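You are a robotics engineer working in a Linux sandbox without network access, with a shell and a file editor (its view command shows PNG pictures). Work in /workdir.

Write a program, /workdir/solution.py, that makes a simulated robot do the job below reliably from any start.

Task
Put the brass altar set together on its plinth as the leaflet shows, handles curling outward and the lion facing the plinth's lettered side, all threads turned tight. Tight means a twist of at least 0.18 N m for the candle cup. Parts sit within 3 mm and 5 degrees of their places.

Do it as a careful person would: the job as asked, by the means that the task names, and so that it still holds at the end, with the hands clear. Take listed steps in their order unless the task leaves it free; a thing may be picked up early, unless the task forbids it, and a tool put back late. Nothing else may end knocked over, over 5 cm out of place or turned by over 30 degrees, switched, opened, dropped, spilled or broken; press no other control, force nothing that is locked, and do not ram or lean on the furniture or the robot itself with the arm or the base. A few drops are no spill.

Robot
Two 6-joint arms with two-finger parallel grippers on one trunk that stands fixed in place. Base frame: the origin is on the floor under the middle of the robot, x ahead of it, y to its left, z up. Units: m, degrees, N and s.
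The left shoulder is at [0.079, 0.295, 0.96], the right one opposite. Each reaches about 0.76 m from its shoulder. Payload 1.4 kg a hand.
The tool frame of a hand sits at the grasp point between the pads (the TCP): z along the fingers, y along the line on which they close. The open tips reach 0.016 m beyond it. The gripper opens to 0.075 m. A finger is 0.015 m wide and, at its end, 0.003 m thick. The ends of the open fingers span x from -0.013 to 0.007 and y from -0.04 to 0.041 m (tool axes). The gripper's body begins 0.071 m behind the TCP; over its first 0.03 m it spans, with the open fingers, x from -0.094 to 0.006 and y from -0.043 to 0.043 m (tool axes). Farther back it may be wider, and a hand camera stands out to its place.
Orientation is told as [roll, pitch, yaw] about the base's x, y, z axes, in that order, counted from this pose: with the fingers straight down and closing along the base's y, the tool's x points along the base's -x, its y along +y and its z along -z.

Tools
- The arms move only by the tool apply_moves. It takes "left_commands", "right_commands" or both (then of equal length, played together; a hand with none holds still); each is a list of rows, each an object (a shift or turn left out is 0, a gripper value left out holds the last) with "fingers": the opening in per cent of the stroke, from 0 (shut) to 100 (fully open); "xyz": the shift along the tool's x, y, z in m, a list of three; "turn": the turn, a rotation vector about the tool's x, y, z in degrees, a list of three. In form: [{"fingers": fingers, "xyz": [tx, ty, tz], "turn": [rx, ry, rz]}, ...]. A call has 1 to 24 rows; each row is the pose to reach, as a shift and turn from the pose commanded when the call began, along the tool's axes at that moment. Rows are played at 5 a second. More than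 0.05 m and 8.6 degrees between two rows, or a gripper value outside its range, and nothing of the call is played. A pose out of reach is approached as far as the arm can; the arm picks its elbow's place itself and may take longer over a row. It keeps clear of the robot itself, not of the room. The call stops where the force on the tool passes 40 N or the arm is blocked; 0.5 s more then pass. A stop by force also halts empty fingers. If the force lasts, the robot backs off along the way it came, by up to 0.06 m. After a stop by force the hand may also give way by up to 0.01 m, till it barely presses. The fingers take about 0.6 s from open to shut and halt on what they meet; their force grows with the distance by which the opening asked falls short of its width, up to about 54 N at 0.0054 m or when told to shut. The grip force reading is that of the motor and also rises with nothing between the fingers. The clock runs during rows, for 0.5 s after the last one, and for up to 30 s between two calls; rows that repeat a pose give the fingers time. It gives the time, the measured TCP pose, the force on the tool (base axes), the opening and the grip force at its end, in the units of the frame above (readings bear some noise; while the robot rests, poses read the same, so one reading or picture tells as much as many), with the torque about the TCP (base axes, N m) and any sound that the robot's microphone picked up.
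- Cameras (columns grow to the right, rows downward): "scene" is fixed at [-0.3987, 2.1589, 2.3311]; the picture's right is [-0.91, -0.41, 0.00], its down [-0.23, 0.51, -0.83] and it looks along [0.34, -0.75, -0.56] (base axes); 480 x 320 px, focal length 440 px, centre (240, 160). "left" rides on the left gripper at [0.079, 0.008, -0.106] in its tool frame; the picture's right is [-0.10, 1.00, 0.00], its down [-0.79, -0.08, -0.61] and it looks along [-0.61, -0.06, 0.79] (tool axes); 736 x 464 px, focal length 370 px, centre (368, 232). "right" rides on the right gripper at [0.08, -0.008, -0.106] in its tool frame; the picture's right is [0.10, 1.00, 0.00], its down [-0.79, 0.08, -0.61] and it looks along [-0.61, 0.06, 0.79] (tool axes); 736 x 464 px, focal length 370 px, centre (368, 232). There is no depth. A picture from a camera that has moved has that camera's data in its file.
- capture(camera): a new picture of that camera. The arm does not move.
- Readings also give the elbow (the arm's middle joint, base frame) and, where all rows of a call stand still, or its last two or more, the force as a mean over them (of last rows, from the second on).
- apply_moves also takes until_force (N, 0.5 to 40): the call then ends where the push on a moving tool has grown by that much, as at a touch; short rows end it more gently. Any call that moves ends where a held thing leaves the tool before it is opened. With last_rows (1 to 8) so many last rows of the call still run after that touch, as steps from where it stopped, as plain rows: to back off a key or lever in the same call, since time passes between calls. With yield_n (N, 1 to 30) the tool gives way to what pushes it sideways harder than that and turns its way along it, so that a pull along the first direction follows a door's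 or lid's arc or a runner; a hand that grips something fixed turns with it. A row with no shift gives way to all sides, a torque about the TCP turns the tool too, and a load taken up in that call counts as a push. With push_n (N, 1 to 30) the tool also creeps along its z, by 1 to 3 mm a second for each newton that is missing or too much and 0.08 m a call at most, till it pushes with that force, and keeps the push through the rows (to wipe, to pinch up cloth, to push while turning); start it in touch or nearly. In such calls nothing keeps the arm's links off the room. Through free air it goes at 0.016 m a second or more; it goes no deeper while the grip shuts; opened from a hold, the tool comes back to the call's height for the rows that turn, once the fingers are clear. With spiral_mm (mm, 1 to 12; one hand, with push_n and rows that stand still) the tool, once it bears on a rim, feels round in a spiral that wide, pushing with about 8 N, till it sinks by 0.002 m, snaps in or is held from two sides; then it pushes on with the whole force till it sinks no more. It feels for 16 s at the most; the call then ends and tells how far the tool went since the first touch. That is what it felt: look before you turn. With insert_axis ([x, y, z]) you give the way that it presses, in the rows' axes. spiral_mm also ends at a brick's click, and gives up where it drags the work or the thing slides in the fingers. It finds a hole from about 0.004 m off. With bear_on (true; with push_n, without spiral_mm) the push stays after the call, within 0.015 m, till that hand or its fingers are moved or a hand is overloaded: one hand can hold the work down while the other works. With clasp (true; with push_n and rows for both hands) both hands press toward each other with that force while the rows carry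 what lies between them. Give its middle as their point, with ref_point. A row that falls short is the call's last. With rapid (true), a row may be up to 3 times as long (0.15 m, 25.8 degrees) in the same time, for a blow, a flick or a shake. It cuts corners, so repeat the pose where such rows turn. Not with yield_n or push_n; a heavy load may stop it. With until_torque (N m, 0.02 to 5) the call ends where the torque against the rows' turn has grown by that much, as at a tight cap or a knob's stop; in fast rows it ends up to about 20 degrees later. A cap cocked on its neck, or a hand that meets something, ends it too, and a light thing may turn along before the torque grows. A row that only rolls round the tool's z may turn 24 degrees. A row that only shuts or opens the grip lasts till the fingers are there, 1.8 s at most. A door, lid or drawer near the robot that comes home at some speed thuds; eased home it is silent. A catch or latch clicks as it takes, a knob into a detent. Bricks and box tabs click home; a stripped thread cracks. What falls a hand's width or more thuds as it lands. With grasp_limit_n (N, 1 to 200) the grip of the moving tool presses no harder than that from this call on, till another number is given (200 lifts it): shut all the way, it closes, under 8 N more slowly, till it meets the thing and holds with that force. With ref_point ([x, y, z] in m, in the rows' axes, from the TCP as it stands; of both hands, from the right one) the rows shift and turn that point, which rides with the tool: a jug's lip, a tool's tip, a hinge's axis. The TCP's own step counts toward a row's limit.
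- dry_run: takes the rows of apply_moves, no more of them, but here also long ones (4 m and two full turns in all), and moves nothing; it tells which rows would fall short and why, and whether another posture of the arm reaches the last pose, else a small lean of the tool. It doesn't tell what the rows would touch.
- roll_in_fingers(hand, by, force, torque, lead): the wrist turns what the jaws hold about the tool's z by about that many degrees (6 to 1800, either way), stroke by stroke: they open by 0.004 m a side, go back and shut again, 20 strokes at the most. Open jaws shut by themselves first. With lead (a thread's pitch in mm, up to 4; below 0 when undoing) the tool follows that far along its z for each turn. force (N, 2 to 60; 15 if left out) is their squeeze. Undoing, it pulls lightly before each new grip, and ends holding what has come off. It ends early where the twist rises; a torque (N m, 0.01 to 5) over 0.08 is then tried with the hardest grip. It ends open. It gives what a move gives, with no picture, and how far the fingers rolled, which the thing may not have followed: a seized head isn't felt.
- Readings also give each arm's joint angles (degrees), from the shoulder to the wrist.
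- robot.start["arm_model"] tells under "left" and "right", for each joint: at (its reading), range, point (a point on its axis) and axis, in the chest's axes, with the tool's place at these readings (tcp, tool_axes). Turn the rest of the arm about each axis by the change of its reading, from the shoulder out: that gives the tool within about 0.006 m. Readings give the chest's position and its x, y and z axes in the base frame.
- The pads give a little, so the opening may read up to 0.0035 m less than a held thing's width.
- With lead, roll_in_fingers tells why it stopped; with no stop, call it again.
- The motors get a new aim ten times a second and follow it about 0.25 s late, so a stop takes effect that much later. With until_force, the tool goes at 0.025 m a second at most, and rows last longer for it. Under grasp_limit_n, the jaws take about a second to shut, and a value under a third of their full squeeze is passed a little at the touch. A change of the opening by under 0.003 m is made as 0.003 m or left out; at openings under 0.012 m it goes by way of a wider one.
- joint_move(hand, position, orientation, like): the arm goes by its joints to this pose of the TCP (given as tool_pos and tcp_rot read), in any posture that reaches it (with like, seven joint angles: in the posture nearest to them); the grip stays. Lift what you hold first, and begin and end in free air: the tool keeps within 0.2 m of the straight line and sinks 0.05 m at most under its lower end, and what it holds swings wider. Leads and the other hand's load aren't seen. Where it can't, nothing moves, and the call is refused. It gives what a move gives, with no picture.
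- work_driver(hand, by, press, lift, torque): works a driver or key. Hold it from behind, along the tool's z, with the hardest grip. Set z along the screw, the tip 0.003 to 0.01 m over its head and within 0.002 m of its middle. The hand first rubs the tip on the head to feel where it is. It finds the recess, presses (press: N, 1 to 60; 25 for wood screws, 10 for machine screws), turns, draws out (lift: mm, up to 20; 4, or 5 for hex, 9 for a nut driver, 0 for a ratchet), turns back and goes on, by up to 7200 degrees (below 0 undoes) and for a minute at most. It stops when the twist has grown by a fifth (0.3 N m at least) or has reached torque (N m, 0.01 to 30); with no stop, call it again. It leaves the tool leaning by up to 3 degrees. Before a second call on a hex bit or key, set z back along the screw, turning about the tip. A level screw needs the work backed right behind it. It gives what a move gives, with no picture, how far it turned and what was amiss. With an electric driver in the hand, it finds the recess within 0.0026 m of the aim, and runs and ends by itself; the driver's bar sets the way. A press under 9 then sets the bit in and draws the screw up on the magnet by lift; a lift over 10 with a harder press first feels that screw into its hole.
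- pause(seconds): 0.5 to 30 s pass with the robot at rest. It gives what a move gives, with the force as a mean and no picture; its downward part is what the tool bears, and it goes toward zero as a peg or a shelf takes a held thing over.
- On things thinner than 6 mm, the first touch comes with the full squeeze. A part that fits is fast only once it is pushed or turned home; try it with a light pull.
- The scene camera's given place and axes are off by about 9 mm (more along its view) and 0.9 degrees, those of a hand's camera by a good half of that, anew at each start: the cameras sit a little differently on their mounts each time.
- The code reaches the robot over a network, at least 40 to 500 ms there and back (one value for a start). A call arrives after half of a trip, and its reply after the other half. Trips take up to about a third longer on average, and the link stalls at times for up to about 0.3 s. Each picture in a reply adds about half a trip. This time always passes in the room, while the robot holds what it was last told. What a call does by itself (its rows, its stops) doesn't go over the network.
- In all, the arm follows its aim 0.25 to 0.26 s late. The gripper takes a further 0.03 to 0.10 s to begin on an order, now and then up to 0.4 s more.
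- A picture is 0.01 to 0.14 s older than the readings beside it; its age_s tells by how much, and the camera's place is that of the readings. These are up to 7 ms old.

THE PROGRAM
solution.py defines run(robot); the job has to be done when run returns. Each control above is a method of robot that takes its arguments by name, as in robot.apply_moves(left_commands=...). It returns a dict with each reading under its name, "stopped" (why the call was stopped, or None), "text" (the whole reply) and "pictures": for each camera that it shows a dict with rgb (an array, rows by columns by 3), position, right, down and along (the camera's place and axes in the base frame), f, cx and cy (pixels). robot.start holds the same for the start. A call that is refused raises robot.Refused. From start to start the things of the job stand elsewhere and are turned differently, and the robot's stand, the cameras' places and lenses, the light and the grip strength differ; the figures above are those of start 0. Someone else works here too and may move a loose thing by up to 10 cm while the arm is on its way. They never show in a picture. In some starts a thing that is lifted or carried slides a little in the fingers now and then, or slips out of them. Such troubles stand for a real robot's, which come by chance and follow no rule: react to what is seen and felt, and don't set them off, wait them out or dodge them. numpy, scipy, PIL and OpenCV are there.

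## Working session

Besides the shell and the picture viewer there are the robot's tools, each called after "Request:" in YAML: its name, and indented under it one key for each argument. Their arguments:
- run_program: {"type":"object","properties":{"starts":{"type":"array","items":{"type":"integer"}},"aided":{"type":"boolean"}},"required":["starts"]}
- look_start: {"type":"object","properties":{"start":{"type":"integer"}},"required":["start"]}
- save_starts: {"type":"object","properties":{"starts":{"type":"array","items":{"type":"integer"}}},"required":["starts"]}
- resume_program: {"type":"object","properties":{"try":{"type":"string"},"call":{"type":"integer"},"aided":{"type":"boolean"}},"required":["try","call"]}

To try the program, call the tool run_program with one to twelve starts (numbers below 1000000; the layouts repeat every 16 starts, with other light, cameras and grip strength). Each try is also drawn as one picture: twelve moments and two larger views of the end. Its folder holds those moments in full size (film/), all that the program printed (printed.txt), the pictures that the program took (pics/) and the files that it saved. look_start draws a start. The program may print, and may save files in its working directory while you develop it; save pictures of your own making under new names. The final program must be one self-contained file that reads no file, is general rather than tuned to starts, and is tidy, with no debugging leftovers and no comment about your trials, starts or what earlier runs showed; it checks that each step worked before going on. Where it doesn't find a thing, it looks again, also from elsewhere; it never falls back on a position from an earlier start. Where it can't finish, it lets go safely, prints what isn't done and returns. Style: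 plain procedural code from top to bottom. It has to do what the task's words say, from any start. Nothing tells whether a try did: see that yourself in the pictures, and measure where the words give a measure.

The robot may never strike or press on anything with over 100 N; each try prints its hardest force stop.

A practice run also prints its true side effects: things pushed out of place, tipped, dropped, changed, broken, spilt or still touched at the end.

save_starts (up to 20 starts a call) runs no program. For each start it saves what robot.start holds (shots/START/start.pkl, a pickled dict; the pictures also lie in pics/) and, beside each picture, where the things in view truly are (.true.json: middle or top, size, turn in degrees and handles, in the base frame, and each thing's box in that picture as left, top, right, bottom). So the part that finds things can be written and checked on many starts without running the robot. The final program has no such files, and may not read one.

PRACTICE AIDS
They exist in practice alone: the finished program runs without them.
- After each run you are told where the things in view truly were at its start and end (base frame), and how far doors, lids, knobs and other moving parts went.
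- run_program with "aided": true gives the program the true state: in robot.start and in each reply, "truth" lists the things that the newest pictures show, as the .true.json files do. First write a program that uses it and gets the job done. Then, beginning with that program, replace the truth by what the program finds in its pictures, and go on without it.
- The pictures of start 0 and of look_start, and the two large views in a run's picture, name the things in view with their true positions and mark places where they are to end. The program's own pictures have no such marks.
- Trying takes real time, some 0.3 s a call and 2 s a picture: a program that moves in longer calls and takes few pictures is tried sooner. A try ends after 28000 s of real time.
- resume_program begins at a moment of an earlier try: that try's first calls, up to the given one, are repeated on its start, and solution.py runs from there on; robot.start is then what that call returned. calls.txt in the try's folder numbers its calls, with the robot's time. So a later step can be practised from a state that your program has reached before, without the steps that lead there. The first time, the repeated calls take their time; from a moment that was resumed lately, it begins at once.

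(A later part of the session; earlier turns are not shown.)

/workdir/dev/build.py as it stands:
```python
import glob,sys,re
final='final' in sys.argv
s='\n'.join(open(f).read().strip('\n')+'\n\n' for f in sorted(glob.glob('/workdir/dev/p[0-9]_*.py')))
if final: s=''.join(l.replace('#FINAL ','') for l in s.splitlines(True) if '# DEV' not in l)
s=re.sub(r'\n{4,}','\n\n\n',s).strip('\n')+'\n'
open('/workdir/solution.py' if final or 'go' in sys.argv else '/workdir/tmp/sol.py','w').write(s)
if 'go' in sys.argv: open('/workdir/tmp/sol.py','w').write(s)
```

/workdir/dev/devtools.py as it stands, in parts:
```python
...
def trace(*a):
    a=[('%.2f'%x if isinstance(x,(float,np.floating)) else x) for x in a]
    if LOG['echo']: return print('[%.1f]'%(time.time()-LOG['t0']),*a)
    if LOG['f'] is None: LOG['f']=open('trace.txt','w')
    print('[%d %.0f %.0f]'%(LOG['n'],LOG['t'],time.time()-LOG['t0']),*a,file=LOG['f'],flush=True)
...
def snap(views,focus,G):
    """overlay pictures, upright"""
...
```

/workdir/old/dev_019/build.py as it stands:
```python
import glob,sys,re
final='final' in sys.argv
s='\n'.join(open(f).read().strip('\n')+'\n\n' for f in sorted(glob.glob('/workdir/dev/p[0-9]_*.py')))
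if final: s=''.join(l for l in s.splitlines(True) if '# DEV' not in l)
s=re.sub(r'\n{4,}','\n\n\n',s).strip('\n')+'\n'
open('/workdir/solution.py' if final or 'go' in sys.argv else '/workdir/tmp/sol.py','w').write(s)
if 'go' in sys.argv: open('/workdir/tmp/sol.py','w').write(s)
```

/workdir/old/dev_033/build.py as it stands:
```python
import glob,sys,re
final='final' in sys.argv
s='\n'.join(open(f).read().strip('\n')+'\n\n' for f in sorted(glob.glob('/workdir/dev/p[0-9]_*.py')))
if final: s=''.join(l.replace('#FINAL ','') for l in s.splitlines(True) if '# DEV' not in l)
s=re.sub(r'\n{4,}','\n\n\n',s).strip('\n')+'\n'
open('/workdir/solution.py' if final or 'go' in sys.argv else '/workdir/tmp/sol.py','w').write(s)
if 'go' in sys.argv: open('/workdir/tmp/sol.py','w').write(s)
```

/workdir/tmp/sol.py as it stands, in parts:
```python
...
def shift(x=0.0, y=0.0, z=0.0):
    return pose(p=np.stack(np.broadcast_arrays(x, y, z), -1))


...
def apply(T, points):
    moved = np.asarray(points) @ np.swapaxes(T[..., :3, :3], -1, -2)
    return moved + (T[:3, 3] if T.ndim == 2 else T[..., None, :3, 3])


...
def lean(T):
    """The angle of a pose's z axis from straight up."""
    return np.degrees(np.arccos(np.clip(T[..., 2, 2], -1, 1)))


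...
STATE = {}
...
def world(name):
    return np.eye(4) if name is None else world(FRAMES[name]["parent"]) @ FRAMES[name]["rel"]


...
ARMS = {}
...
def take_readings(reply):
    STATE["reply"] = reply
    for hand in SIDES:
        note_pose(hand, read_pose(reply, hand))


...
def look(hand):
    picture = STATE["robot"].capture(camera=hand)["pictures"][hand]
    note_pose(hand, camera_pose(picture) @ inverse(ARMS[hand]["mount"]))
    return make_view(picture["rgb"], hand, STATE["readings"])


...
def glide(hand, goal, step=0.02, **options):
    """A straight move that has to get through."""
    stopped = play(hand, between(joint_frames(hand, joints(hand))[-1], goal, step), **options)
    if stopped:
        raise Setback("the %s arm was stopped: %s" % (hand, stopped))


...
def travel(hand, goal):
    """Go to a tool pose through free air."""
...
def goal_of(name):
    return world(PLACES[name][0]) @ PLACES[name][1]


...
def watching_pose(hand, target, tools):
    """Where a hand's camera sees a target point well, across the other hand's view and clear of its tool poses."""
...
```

```bash
cd /workdir; sed -n '1012,1027p' runs/039_start33/calls.txt; cat > tmp/exp.py <<'EOF'
import devtools
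_h='left'; _n='candle cup 2'; ARMS['left'].pop('aimed',None)
def _off(tag): 
    c=apply(world(_h),[0,0,0.007]); trace(tag,1e3*(c-goal_of(_n)[:3,3]-[0,0,0.0275]),180-lean(world(_h)),STATE['reply'][_h+'_ft_force'],STATE['reply'][_h+'_ft_torque'],STATE['reply'][_h+'_opening'])
_off('start'); snap([look(_h)],_n,globals())
take_readings(STATE['robot'].pause(seconds=1.0)); _off('paused'); snap([look(_h)],_n,globals())
_T=watching_pose('right',goal_of(_n)[:3,3]+[0,0,0.03],np.array([world(_h)]))
travel('right',_T); snap([look('right'),look(_h)],_n,globals()); _off('seen')
glide(_h,shift(z=0.06)@world(_h)); snap([look('right'),look(_h)],_n,globals())
EOF
echo /workdir/runs/039_start33/ck/1030.pkl > tmp/resume.txt; python3 dev/build.py go
```

```text
1012 2006.0 s apply_moves
1013 2011.8 s apply_moves
1014 2017.6 s apply_moves
1015 2018.9 s apply_moves
1016 2020.6 s apply_moves
1017 2026.6 s apply_moves
1018 2027.9 s apply_moves
1019 2029.6 s apply_moves
1020 2030.9 s apply_moves
1021 2032.3 s apply_moves
1022 2033.6 s apply_moves
1023 2035.1 s apply_moves
1024 2036.4 s apply_moves
1025 2037.8 s apply_moves
1026 2039.8 s apply_moves
1027 2041.1 s apply_moves
```

```bash
cd /workdir; ls; ls tmp/exp_on; wc -l dev/*.py
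```

```text
data
dev
old
pics
runs
shots
solution.py
start0
tmp
tmp/exp_on
     7 dev/build.py
    56 dev/devtools.py
     3 dev/p0_dev.py
   228 dev/p1_geometry.py
   159 dev/p2_shapes.py
   208 dev/p3_frames.py
   242 dev/p4_vision.py
   216 dev/p5_motion.py
   328 dev/p6_scene.py
   380 dev/p7_plan.py
   375 dev/p8_skills.py
   221 dev/p9_run.py
  2423 total
```

```bash
cd /workdir; cat dev/p8_skills.py
```

```text
# ---------------------------------------------------------------- watching the work

NEARBY = np.eye(6) * np.radians(0.45) ** 2
IN_HAND = spread(2.5, 1.5, 2.5, 2.5, 4, 2.5)
LYING = spread(3, 3, 0.5, 0.6, 0.6, 2.5)
SEATED = spread(0.7, 0.7, 0.5, 0.5, 0.5, 1.5)
ANYHOW = spread(2.5, 2.5, 2.5, 2.5, 2.5, 4)


def looseness(name):
    """How far a thing may be from where it is thought to be."""
    parent = FRAMES[name]["parent"]
    return IN_HAND if parent in SIDES else LYING if parent == "table" else SEATED


def search(views, ground, focus, cov, scale):
    """Bring the looking arms, then the part in focus, then the arm that holds it near to what the views show."""
    holder, group = FRAMES[focus]["parent"], with_riders(focus)
    for view in views:
        seek([view], ground, {view["hand"]: NEARBY}, scale, 300, 5)
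    seek([view for view in views if view["hand"] == holder] or views, group, {focus: cov}, 2 * scale, 400, 6)
    if holder in SIDES and len(views) > 1:
        seek(views, ground + group, {holder: NEARBY}, scale, 300, 5)


def observe(hands, focus, wide=False, cov=None):
    """Correct the looking arms and the things in sight by fresh pictures. Returns what fit does.

    A wide look starts from several guesses and keeps the one that agrees best."""
    views, cov = [look(hand) for hand in hands], looseness(focus) if cov is None else cov
    dump(views, focus, (wide, cov), globals())  # DEV
    near = [name for name in known() if np.linalg.norm((world(name) - world(focus))[:3, 3]) < 0.22]
    ground = [name for name in near if lineage(name)[-1] == "table" and focus not in lineage(name)]
    free = {**{hand: NEARBY for hand in hands}, **{name: looseness(name) for name in ground}, focus: cov}
    before, results = snapshot(), []
    for scale in (0, 0.6, 1.0, 2.0) if wide else (0,):
        roll_back(before)
        if scale >= 1:
            nudge_all(hands, -np.array([FRAMES[hand]["drift"] for hand in hands]))
        if scale:
            search(views, ground + PLINTH, focus, cov, scale)
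        found = fit(views, ground + with_riders(focus) + PLINTH, free, (4.0, 2.5, 1.6, 1.0))
        strain = sum(FRAMES[name]["drift"] @ np.linalg.solve(free[name], FRAMES[name]["drift"]) for name in free)
        score = agreement(found) + 0.5 * found[focus][0] + 0.3 * found[focus][2] - 0.001 * strain
        results.append((score, found, snapshot()))
        if len(results) > 1 and not any(share < 0.65 and count > 30 for share, count, _ in found.values()):
            break
    _, found, frames = max(results, key=lambda result: result[0])
    roll_back(frames)
    trace("  see", np.array([r[0] for r in results]), " ".join("%s %.2f/%d" % (n, f[0], f[1]) for n, f in found.items() if f[1]), *[np.degrees(FRAMES[h]["drift"]) for h in hands], FRAMES[focus]["drift"] * [1e3, 1e3, 1e3, 57, 57, 57])  # DEV
    snap(views, focus, globals())  # DEV
    return found


def amiss(found, name, least=40):
    """Whether a fit had enough of a thing in view to tell that it is not there, nor what sits on it."""
    riders = [share for part, (share, count, _) in found.items() if name in lineage(part)[1:] and count > 25]
    return name in found and found[name][1] > least and max(riders + [found[name][0]]) < 0.45


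def make_sure(hands, name, base=None, wide=False, cov=None):
    """Observe a part. It is lost, or what it is to sit on, if a second and wider look misses it too."""
    before = snapshot()
    for wider in (wide, True):
        found = observe(hands, name, wider, cov)
        if not amiss(found, name, 10) and not amiss(found, base):
            return
        roll_back(before)
    raise Lost(name if amiss(found, name, 10) else base, "is not where it should be")


def watch(hand, target, tools):
    """Bring the other hand's camera to see where a hand works. Returns the hands that can look."""
    T = watching_pose(other(hand), target, np.array(tools))
    if T is None:
        return [hand]
    travel(other(hand), T)
    return [hand, other(hand)]


# ---------------------------------------------------------------- taking and releasing


def holds(hand):
    return abs(ARMS[hand]["opening"] - ARMS[hand]["width"]) < 0.0055 and ARMS[hand]["opening"] > 0.002


def approach(hand, name, aim, width):
    """Bring open fingers round a part; aim gives the tool's pose for the part as it is seen."""
    move_fingers(hand, opening_for(width))
    travel(hand, aim() @ shift(z=-BACK_OFF))
    for back in (BACK_OFF, 0.024):
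        settle(hand, aim() @ shift(z=-back), 0.004)
        before = aim()
        make_sure([hand], name, wide=back == BACK_OFF)
        if gap(before, aim())[0] > 0.008:
            raise Setback("the %s is not quite where it was" % name)
    for back in (0.018, 0.006):
        settle(hand, aim() @ shift(z=-back), 0.0015, 2)
    settle(hand, aim(), 0.0012, 3)
    trace("grasp error", to_twist(inverse(aim()) @ world(hand)) * [1e3, 1e3, 1e3, 57, 57, 57])  # DEV


def grip_on(hand, name, width):
    ARMS[hand]["width"] = width
    move_fingers(hand, 0)
    trace("closed", 1e3 * ARMS[hand]["opening"], 1e3 * width, STATE["reply"][hand + "_grasp_force"])  # DEV
    if not holds(hand):
        let_go(hand)
        raise Setback("the fingers did not close on the %s" % name)
    ARMS[hand]["width"] = max(width, ARMS[hand]["opening"])


def take(name, grip):
    """Grip a part, from where it lies or from the other hand."""
    hand, grasp, giver = grip["hand"], grip["grasp"], FRAMES[name]["parent"]
    if giver not in SIDES:
        park(other(hand))
    STATE["failures"].append((name, hand, grip["listed"]))
    approach(hand, name, lambda: world(name) @ grasp, grip["width"])
    grip_on(hand, name, grip["width"])
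    STATE["failures"].pop()
    T = world(name)
    put(name, shift(*(inverse(world(hand)) @ T @ grasp)[1, 3] * -world(hand)[:3, 1]) @ T, hand)
    if giver in SIDES:
        let_go(giver)
    else:
        glide(hand, shift(z=0.025) @ world(hand), 0.008)
    check_held([hand], name)


def check_held(hands, name):
    """See how a part sits in the fingers of the first hand; a heavy one may have swung round between them."""
    hand, before = hands[0], FRAMES[name]["rel"]
    if not holds(hand):
        raise Lost(name, "has left the fingers")
    try:
        make_sure(hands, name, wide=True)
    except Lost:
        swung = shift(z=0.007) @ turn("y", np.array([-50, -35, -22, -10, 10, 22, 35, 50])) @ shift(z=-0.007)
        if best_fit([look(hand)], name, world(hand) @ swung @ before, 4 * IN_HAND)[0] < 0.6:
            put(name, world(hand) @ before, hand)
            raise
    put(name, world(name), hand)
    distance, degrees = gap(before, FRAMES[name]["rel"])
    if distance > 0.012 or degrees > 9:
        raise Setback("the %s has slid in the fingers" % name)


def let_go(hand):
    """Open the fingers and draw them back."""
    move_fingers(hand, opening_for(ARMS[hand]["width"]))
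    start = world(hand)
    glide(hand, start @ shift(z=-0.016), 0.006)
    glide(hand, start @ shift(z=-BACK_OFF))


def release(hands, name):
    """Let a part go and see where it has come to rest."""
    put(name, world(name), "table")
    let_go(hands[0])
    make_sure(hands, name, wide=True, cov=ANYHOW)
    put(name, world(name), "table")


# ---------------------------------------------------------------- setting down and seating


def tool_for(name, T):
    return T @ inverse(FRAMES[name]["rel"])


def lower(hand, name, T, clear, beyond=0.006, circles=()):
    """Lower a held part in small steps that keep it over a pose, till the soft arm's lag tells that it bears.

    Down to the height clear it is in free air. Where it bears too high, it is led round in circles of these radii."""
    aim, bias, bearing, circles = world(name), 0.0, 0, list(circles)
    ARMS[hand].pop("aimed", None)
    for _ in range(70):
        now, ring = world(name), []
        off, lag = (now - T)[:3, 3], (now - aim)[2, 3] - bias
        free = off[2] > clear and lag < 0.006
        bias, bearing = np.clip(bias + 0.5 * lag * free, -0.003, 0.003), (bearing + 1) * (lag > 0.0028 and not free)
        trace("  lower", off * 1e3, lag * 1e3, gap(now, T)[1], STATE["reply"][hand + "_ft_force"])  # DEV
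        if off[2] < -beyond or bearing > 1 and (off[2] < 0.0015 or not circles):
            break
        step = 0.0035 if off[2] > clear + 0.01 or 0.006 < off[2] < clear - 0.01 else 0.002
        if free and off[2] < clear + 0.002 and np.hypot(*off[:2]) > 0.0008:
            step = 0.0004
        gain = 0.45 if free else 0.3 if bearing else 0.15
        R = Rotation.from_rotvec(gain * to_twist(T @ inverse(now))[3:]).as_matrix()
        aim = pose(R @ aim[:3, :3], aim[:3, 3] - np.r_[gain * off[:2], step if free else min(step, 0.0045 - lag)])
        if bearing > 1:
            ring = [shift(*apply(turn("z", a), [circles[0], 0, 0])) @ aim for a in range(0, 361, 40)]
            circles.pop(0)
        if play(hand, tool_for(name, np.array(ring + [aim])), heed=0):
            raise Setback("the %s met something on its way down" % name)
    play(hand, [tool_for(name, shift(z=max(lag - 0.001, 0)) @ aim)], heed=0)


def set_down(hand, name, T):
    """Put a held part on the table."""
    travel(hand, tool_for(name, shift(z=0.02) @ T))
    check_held([hand], name)
    lower(hand, name, T, 0.005)
    release([hand], name)
    lay_down(name)


def draw_nearer(name, hand, T, pull):
    """Press shut fingers on a low part and draw it over the table."""
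    centre = MODELS[PARTS[name]]["centre"]
    before = apply(world(name), centre)
    park(other(hand))
    move_fingers(hand, 0)
    travel(hand, shift(z=0.02) @ T)
    settle(hand, shift(z=0.02) @ T, 0.003)
    make_sure([hand], name, wide=True)
    if np.linalg.norm(apply(world(name), centre) - before) > 0.008:
        raise Setback("the %s is not quite where it was" % name)
    STATE["doubted"].add(name)
    lower(hand, hand + " palm", shift(*apply(world(name), centre) - before) @ T, 0.004, 0.005)
    pressed = shift(z=-0.006) @ world(hand)
    play(hand, between(pressed, shift(*pull) @ pressed, 0.003), heed=0)
    glide(hand, shift(z=0.025) @ world(hand), 0.008)
    put(name, shift(*0.75 * pull) @ world(name), "table")


def height_at_rest(name):
    """A candle cup stays on top of its thread until it is screwed down."""
    return 0.005 * (PARTS[name] == "candle cup")


def height_over_place(name):
    return (inverse(goal_of(name)) @ world(name))[2, 3]


def proper_pose(name):
    """A part's place; for a candle cup, at the height that it has reached on its thread."""
    return goal_of(name) @ shift(z=np.clip(height_over_place(name), 0, height_at_rest(name)))


def sits_well(name):
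    kind, T = PARTS[name], proper_pose(name)
    centre, like = MODELS[kind]["centre"], T @ symmetries(kind)
    degrees = lean(inverse(T) @ world(name)) if FOLDS[kind] > 4 else min(gap(world(name), P)[1] for P in like)
    trace("  misfit", name, 1e3 * (apply(world(name), centre) - apply(T, centre)), degrees)  # DEV
    return np.linalg.norm(apply(world(name), centre) - apply(T, centre)) < 0.003 and degrees < 3.5


def count_as_seated(name):
    put(name, proper_pose(name), PLACES[name][0])
    STATE["tight"].discard(name)


def seat(hand, name, T):
    """Lower a held part into its place, feeling for it anew if it stays on the rim, and let it go there."""
    parent, _, depth = PLACES[name]
    rel, random = inverse(world(parent)) @ T, STATE["random"]
    rest, miss = height_at_rest(name), np.zeros(2)

    def aim(height):
        return shift(z=height) @ world(parent) @ rel
    above = tool_for(name, aim(depth + 0.016))
    park(other(hand))
    travel(hand, above)
    hands = watch(hand, aim(depth)[:3, 3], [tool_for(name, aim(depth)), above, tool_for(name, T) @ shift(z=-BACK_OFF)])
    check_held(hands, name)
    for attempt in range(5):
        settle(hand, tool_for(name, aim(depth + 0.01)), 0.003, 2)
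        if not holds(hand):
            raise Lost(name, "has left the fingers")
        make_sure(hands, name, parent)
        lower(hand, name, shift(*random.normal(-miss, 0.0002 * attempt)) @ aim(rest), depth - rest + 0.0012,
              circles=(0.0015, 0.002, 0.0027))
        observe(hands, name)
        trace("seated?", (world(name) - aim(rest))[:3, 3] * 1e3, gap(world(name), aim(0))[1])  # DEV
        off = (world(name) - aim(rest))[:3, 3]
        if off[2] < 0.0025:
            break
        miss = np.clip(0.7 * miss + 0.6 * off[:2], -0.0015, 0.0015)
        glide(hand, shift(z=(aim(depth + 0.016) - world(name))[2, 3]) @ world(hand), 0.005)
        check_held(hands, name)
    else:
        raise Setback("the %s does not go into its place" % name)
    release(hands, name)
    trace("PLACED", name)  # DEV
    if not sits_well(name):
        raise Setback("the %s does not sit well" % name)
    count_as_seated(name)


# ---------------------------------------------------------------- screwing

# The twist that counts as tight, in N m: read twice in a row, or once.
TIGHT, SURELY_TIGHT = 0.26, 0.38
# A stroke is aimed this much too low, so that the candlestick's foot stays down in its frame.
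PRESS = 0.004


def twist(hand):
    return STATE["reply"][hand + "_ft_torque"][2]


def eased(start, end, count):
    """Steps that begin and end gently, so that the soft arm does not sway."""
    return start + (end - start) * np.sin(np.linspace(0, np.pi / 2, count + 1)[1:]) ** 2


def round_cup(name, tool, degrees, height=0.0):
    """A tool pose, given from a cup's foot, turned clockwise about the cup and raised."""
    return shift(*goal_of(name)[:3, 3]) @ shift(z=height) @ turn("z", -degrees) @ tool


def angle_from(hand, tool):
    """How far clockwise a hand stands from a tool pose."""
    return (heading(tool[:, 1]) - heading(world(hand)[:, 1]) + 50) % 360 - 50


def swing(hand, name, tool, end):
    """Lead open fingers round a cup, to an angle from that tool pose."""
    now = angle_from(hand, tool)
    if play(hand, round_cup(name, tool, eased(now, end, int(abs(end - now) / 6) + 1))):
        raise Setback("the %s hand was stopped on its way round the %s" % (hand, name))


def tighten(hand, name, idle, room):
    """Turn a gripped cup on in small steps, by room degrees at most.

    Tells whether the twist has grown enough over its idle reading."""
    tool, twists = shift(*-goal_of(name)[:3, 3]) @ world(hand), [0.0]
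    for T in round_cup(name, tool, np.arange(2, min(room, 30), 2)):
        glide(hand, T)
        trace("  twist", twist(hand), idle)  # DEV
        twists.append(twist(hand) - idle)
        if twists[-1] > SURELY_TIGHT or min(twists[-2:]) > TIGHT:
            return True
    return False


def screw_tight(name):
    """Turn a cup that rests on its stud down, stroke by stroke, till it is tight."""
    hand, tool, span, entry = best_stroke(name)
    if hand is None:
        raise Setback("no hand can turn the %s" % name)
    trace("SCREW", hand, span, 180 - lean(tool), entry)  # DEV
    park(other(hand))
    STATE["failures"].append((name, hand, tool))
    approach(hand, name, lambda: round_cup(name, tool, entry), CUP_WIDTH)
    angles = np.r_[eased(0, span / 2, 24), eased(span / 2, span, 24)]
    heights = np.interp(np.arange(48), [-1, 2, 44, 47], [0, -PRESS, -PRESS, 0])
    idle, tight = [0.04], False
    for count in range(2400 // span + 3):
        swing(hand, name, tool, 0)
        if count < 2:
            observe([hand], name)
        settle(hand, round_cup(name, tool, 0), 0.0015, 3)
        grip_on(hand, name, CUP_WIDTH)
        if play(hand, round_cup(name, tool, angles, heights), heed=0, until_torque=0.12):
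            tight = tighten(hand, name, np.median(idle), span - angle_from(hand, tool))
        else:
            idle.append(twist(hand))
        trace("  stroke", count, idle[-1], STATE["reply"][hand + "_ft_force"], 1e3 * (world(hand) - round_cup(name, tool, span))[:3, 3])  # DEV
        move_fingers(hand, opening_for(CUP_WIDTH))
        if tight:
            break
    swing(hand, name, tool, entry)
    let_go(hand)
    put(name, goal_of(name), PLACES[name][0])
    observe([hand], name, cov=spread(0.5, 0.5, 3, 0.5, 0.5, 1))
    trace("SCREWED", name, tight, height_over_place(name) * 1e3)  # DEV
    if not tight or height_over_place(name) > 0.0025:
        raise Setback("the %s is not yet down and tight" % name)
    STATE["failures"].pop()
    STATE["tight"].add(name)
```

```bash
cd /workdir; cat dev/p5_motion.py; cat tmp/exp.py; cat tmp/resume.txt; cat tmp/res.sh
```

```text
# ---------------------------------------------------------------- clearance


def hand_spheres(opening):
    """Centres, radii and wanted extra room of spheres that fill a hand, in its tool frame."""
    levels, spheres = np.array(FINGER), []
    for z in (14.7, 10, 4, -3, -12, -23, -36, -50):
        back, front, inner, outer = (np.interp(z, levels[:, 0], levels[:, k]) for k in range(1, 5))
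        r = (outer - inner) / 2
        for x in np.linspace(back + r - 1, front - r + 1, min(6, int((front - back) / max(4, 2.2 * r)) + 1)):
            spheres += [(x, k * (opening / MM / 2 + inner + r), z, r, (14.7 - z) / 20) for k in (-1, 1)]
    wide = max(30, opening / MM / 2 + 12)
    spheres += [(x, y, -76, 19, 5) for x in np.linspace(-78, -8, 4) for y in np.linspace(-wide, wide, 5)]
    spheres += [(-44, 0, z, 32, 6) for z in (-105, -135, -166)] + [(x, 0, -125, 9, 5) for x in (0, 16, 32, 48, 64)]
    spheres += [(85, y, -118, 17, 3) for y in (-8, 8)]
    spheres = np.array(spheres) * MM
    return spheres[:, :3], spheres[:, 3], spheres[:, 4]


def coarse_skin(kind, spacing=0.009):
    skin = MODELS[kind]["skin"]
    return skin[np.unique(np.floor(skin / spacing), axis=0, return_index=True)[1]]


def arm_spheres(hand, q, opening, load=None):
    """World centres (poses x spheres x 3) and padded radii for an arm, its hand and points that it carries."""
    frames = joint_frames(hand, q)
    centres, radii, extra = hand_spheres(opening)
    links = [apply(frames[1], [(0, 0, z) for z in (0.12, 0.19, 0.264)]),
             apply(frames[2], [(x, 0, 0.06) for x in np.linspace(0.03, 0.245, 6)]),
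             apply(frames[3], [(0.04, 0, 0.03), (0.074, 0, 0.045)]), apply(frames[4], [(0, 0, 0)])]
    load = np.zeros((0, 3)) if load is None else load
    points = np.concatenate(links + [apply(frames[-1], np.vstack([centres, load]))], 1)
    return points, np.r_[np.full(12, 0.048), radii + extra, np.full(len(load), 1.5 * MM)]


def carried(hand):
    """Points on what a hand holds, in its tool frame; or None."""
    skins = [apply(inverse(world(hand)) @ world(part), coarse_skin(PARTS[part])) for part in with_riders(held(hand))]
    return np.vstack(skins) if skins else None


def room_from_things(points, radii, names, furniture=True):
    """How far each sphere is from the table, the robot's trunk and the named things, up to a few centimetres."""
    room = np.maximum(points[..., 0] - 0.15, points[..., 2] - STATE["chest"][2, 3] + 0.05) - radii
    room = np.minimum(room, np.hypot(points[..., 0], points[..., 1]) - 0.1 - radii)
    room = np.minimum(room, points[..., 2] - table_height() - radii) if furniture else np.ones(room.shape)
    radii = np.broadcast_to(radii, room.shape)
    for name in names:
        model, W = FRAMES[name]["model"], world(name)
        middle, size = apply(W, (model["low"] + model["high"]) / 2), np.linalg.norm(model["high"] - model["low"]) / 2
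        near = np.sum((points - middle) ** 2, -1) < (size + radii + 0.03) ** 2
        if near.any():
            room[near] = np.minimum(room[near], model_distance(model, apply(inverse(W), points[near])) - radii[near])
    return room


def room_between(points, radii, other_points, other_radii):
    room = np.full(points.shape[:-1], 1.0)
    near = ((points > other_points.min(0) - 0.22) & (points < other_points.max(0) + 0.22)).all(-1)
    for group in (other_radii > 0.03, other_radii <= 0.03) if near.any() else ():
        d, k = cKDTree(other_points[group]).query(points[near], 6)
        room[near] = np.minimum(room[near], (d - other_radii[group][k]).min(1))
    return room - radii


def room_between_arms(points, radii, other_points, other_radii):
    """The robot keeps more room round its links than their size, most of all at the elbows."""
    berth = np.array([20, 35, 50, 55, 50, 35, 25, 20, 20, 20, 20, 20]) * MM + 0.006 * min(STATE["balks"], 4)
    return room_between(points, np.r_[radii[:12] + berth, radii[12:]], other_points.reshape(-1, 3),
                        np.tile(np.r_[other_radii[:12] + berth, other_radii[12:]], len(other_points)))


def clearance(hand, q, opening, load=None, skip=(), mind_other=True):
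    """The least room round an arm for each row of joint angles."""
    points, radii = arm_spheres(hand, q, opening, load)
    room = room_from_things(points, radii, obstacles(*skip)).min(1)
    lens = apply(joint_frames(hand, q)[-1], [(0.085, 0, -0.118), (0, 0, 0)])
    room = np.minimum(room, np.linalg.norm(lens[:, :, None] - points[:, None, :9], axis=3).min((1, 2)) - 0.075)
    if load is not None:
        room = np.minimum(room, inside_table(points[:, -len(load):].mean(1)))
    if mind_other:
        there, sizes = arm_spheres(other(hand), joints(other(hand))[None], ARMS[other(hand)]["opening"],
                                   carried(other(hand)))
        room = np.minimum(room, room_between_arms(points, radii, there, sizes).min(1) - 0.004)
    return room


# ---------------------------------------------------------------- moves


def play(hand, poses, heed=0.65, **options):
    """Lead the tool through the poses; returns why it was stopped, or None.

    Rows count from the last command, which the soft joints miss; each call makes up the share heed of that miss."""
    aims = joint_frames(hand, solve_joints(hand, np.array(poses))[0] - joint_errors(hand))[-1]
    aims = list(inverse(ARMS[hand]["offset"]) @ aims)
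    while aims:
        now = ARMS[hand]["pose"]
        now = now @ from_twist((1 - heed) * to_twist(inverse(now) @ ARMS[hand].pop("aimed", now)))
        aims = [T for A, B in zip([now] + aims, aims) for T in between(A, B, 0.048, 8.4)]
        count = len(aims) % 24 or 24
        twists = [to_twist(inverse(now) @ T) for T in aims[:count]]
        rows = [dict(xyz=x[:3].tolist(), turn=np.degrees(x[3:]).tolist()) for x in twists]
        reply = STATE["robot"].apply_moves(**{hand + "_commands": rows}, **options)
        take_readings(reply)
        if "out of reach" in reply["text"]: trace("SHORT", reply["text"].split("out of reach")[1][:170].split("\n")[0])  # DEV
        if reply["stopped"]:
            trace("stopped", reply["stopped"][:70])  # DEV
            return reply["stopped"]
        if "would meet" in reply["text"] or gap(ARMS[hand]["pose"], aims[count - 1])[0] > 0.025:
            STATE["balks"] += 1
            return "it fell short of its aim"
        if "out of reach" not in reply["text"]:
            ARMS[hand]["aimed"] = aims[count - 1]
        aims = aims[count:]
    return None


def between(A, B, step=0.02, angle=6.0):
    """Poses along the straight way from A to B."""
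    distance, degrees = gap(A, B)
    x, count = to_twist(inverse(A) @ B), int(max(distance / step, degrees / angle)) + 1
    return [A @ from_twist(x * (k + 1) / count) for k in range(count)]


def glide(hand, goal, step=0.02, **options):
    """A straight move that has to get through."""
    stopped = play(hand, between(joint_frames(hand, joints(hand))[-1], goal, step), **options)
    if stopped:
        raise Setback("the %s arm was stopped: %s" % (hand, stopped))


def settle(hand, goal, tolerance, tries=5, **options):
    """Repeat small moves until the joints' friction has let the tool come close to the goal."""
    for _ in range(tries):
        distance, degrees = gap(world(hand), goal)
        if distance < tolerance and degrees < 1.0:
            return
        glide(hand, goal, 0.01, **options)


def joint_path(hand, corners, step):
    """Joint angles along straight lines in joint space, a row's length apart."""
    path = []
    for a, b in zip(corners, corners[1:]):
        q = a + np.linspace(0, 1, 81)[:, None] * (b - a)
        T = joint_frames(hand, q)[-1]
        cosine = (np.sum(T[1:, :3, :3] * T[:-1, :3, :3], (1, 2)) - 1) / 2
        rows = np.r_[0, np.cumsum(np.maximum(np.linalg.norm(np.diff(T[:, :3, 3], axis=0), axis=1) / step,
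                                             np.degrees(np.arccos(np.clip(cosine, -1, 1))) / 7.5))]
        share = np.interp(np.linspace(0, rows[-1], int(rows[-1]) + 2)[1:], rows, np.linspace(0, 1, 81))
        path += list(a + share[:, None] * (b - a))


def find_path(hand, T):
    """Joint angles along a free way to a tool pose, direct or over higher and nearer postures; or None."""
    start, random, load, opening = joints(hand), np.random.default_rng(0), carried(hand), ARMS[hand]["opening"]
    goal, step = solve_joints(hand, T)[0], 0.04 if load is None else 0.025
    ends = joint_frames(hand, np.array([start, goal]))[-1]
    ends_room = clearance(hand, np.array([start, goal]), opening, load)
    ways = [[start, goal]]
    for k in range(260):
        size = 0.25 + k / 130
        lifts = [np.minimum(random.uniform(0, 0.11) * size, 0.25) * UP
                 - random.uniform(0, 0.06) * size * unit((T - shoulder(hand))[:3, 3] * [1, 1, 0]) for T in ends]
        vias = [solve_joints(hand, shift(*lift) @ T)[0] for lift, T in zip(lifts, ends)]
        if k % 3 == 2:
            vias.insert(1, np.mean(vias, 0) + size * random.normal([0, -12, 5, 0, 0, 0], [8, 8, 10, 12, 10, 15]))
        ways.append([start] + [np.clip(q, LIMITS[:, 0] + 4, LIMITS[:, 1] - 4) for q in vias] + [goal])
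    best = (-1.0, None)
    for corners in ways:
        path = joint_path(hand, corners, step / 2)
        away = np.linalg.norm(joint_frames(hand, path)[-1][:, None, :3, 3] - ends[:, :3, 3], axis=2)
        spare = (clearance(hand, path, opening, load) - np.minimum((ends_room + 0.3 * away).min(1), 0.025)).min()
        if spare > -0.002:
            return joint_path(hand, corners, step)
        best = max(best, (spare, corners), key=lambda way: way[0])
    return joint_path(hand, best[1], step) if best[0] > -0.012 else None


def edge_away(hand):
    """Make the short straight move that gains an arm the most room."""
    steps = unit(np.random.default_rng(0).normal(size=(80, 1, 3))) * np.array([[0.008], [0.016], [0.028], [0.04]])
    poses = pose(p=steps) @ world(hand)
    q, margin = solve_joints(hand, poses)
    room = clearance(hand, q.reshape(-1, 6), ARMS[hand]["opening"], carried(hand)).reshape(-1, 4)
    glide(hand, poses[np.argmax(room.min(1) + np.minimum(room[:, -1], 0.03) - (margin.min(1) < 0)), -1], 0.008)


def travel(hand, goal):
    """Go to a tool pose through free air."""
    path = find_path(hand, goal)
    if path is None:
        edge_away(hand)
        path = find_path(hand, goal)
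    if path is None:
        raise Setback("no free way for the %s arm" % hand)
    stopped = play(hand, joint_frames(hand, path)[-1])
    if stopped:
        raise Setback("the %s arm was stopped on its way: %s" % (hand, stopped))


def park(hand):
    """Draw an arm back beside the trunk."""
    rest = joint_frames(hand, PARKED + joint_errors(hand))[-1]
    if gap(world(hand), rest)[0] > 0.02:
        travel(hand, rest)


def move_fingers(hand, opening, **options):
    rows = [dict(fingers=float(np.clip(100 * opening / STROKE, 0, 100)))]
    take_readings(STATE["robot"].apply_moves(**{hand + "_commands": rows}, **options))

import devtools
_h='left'; _n='candle cup 2'; ARMS['left'].pop('aimed',None)
def _off(tag): 
    c=apply(world(_h),[0,0,0.007]); trace(tag,1e3*(c-goal_of(_n)[:3,3]-[0,0,0.0275]),180-lean(world(_h)),STATE['reply'][_h+'_ft_force'],STATE['reply'][_h+'_ft_torque'],STATE['reply'][_h+'_opening'])
_off('start'); snap([look(_h)],_n,globals())
take_readings(STATE['robot'].pause(seconds=1.0)); _off('paused'); snap([look(_h)],_n,globals())
_T=watching_pose('right',goal_of(_n)[:3,3]+[0,0,0.03],np.array([world(_h)]))
travel('right',_T); snap([look('right'),look(_h)],_n,globals()); _off('seen')
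glide(_h,shift(z=0.06)@world(_h)); snap([look('right'),look(_h)],_n,globals())
/workdir/runs/039_start33/ck/1030.pkl
# res.sh RUN CALL : prepare resume
ls /workdir/runs/$1*/ck/$(printf %04d $2).pkl > /workdir/tmp/resume.txt; cat /workdir/tmp/resume.txt; python3 /workdir/dev/build.py go
```

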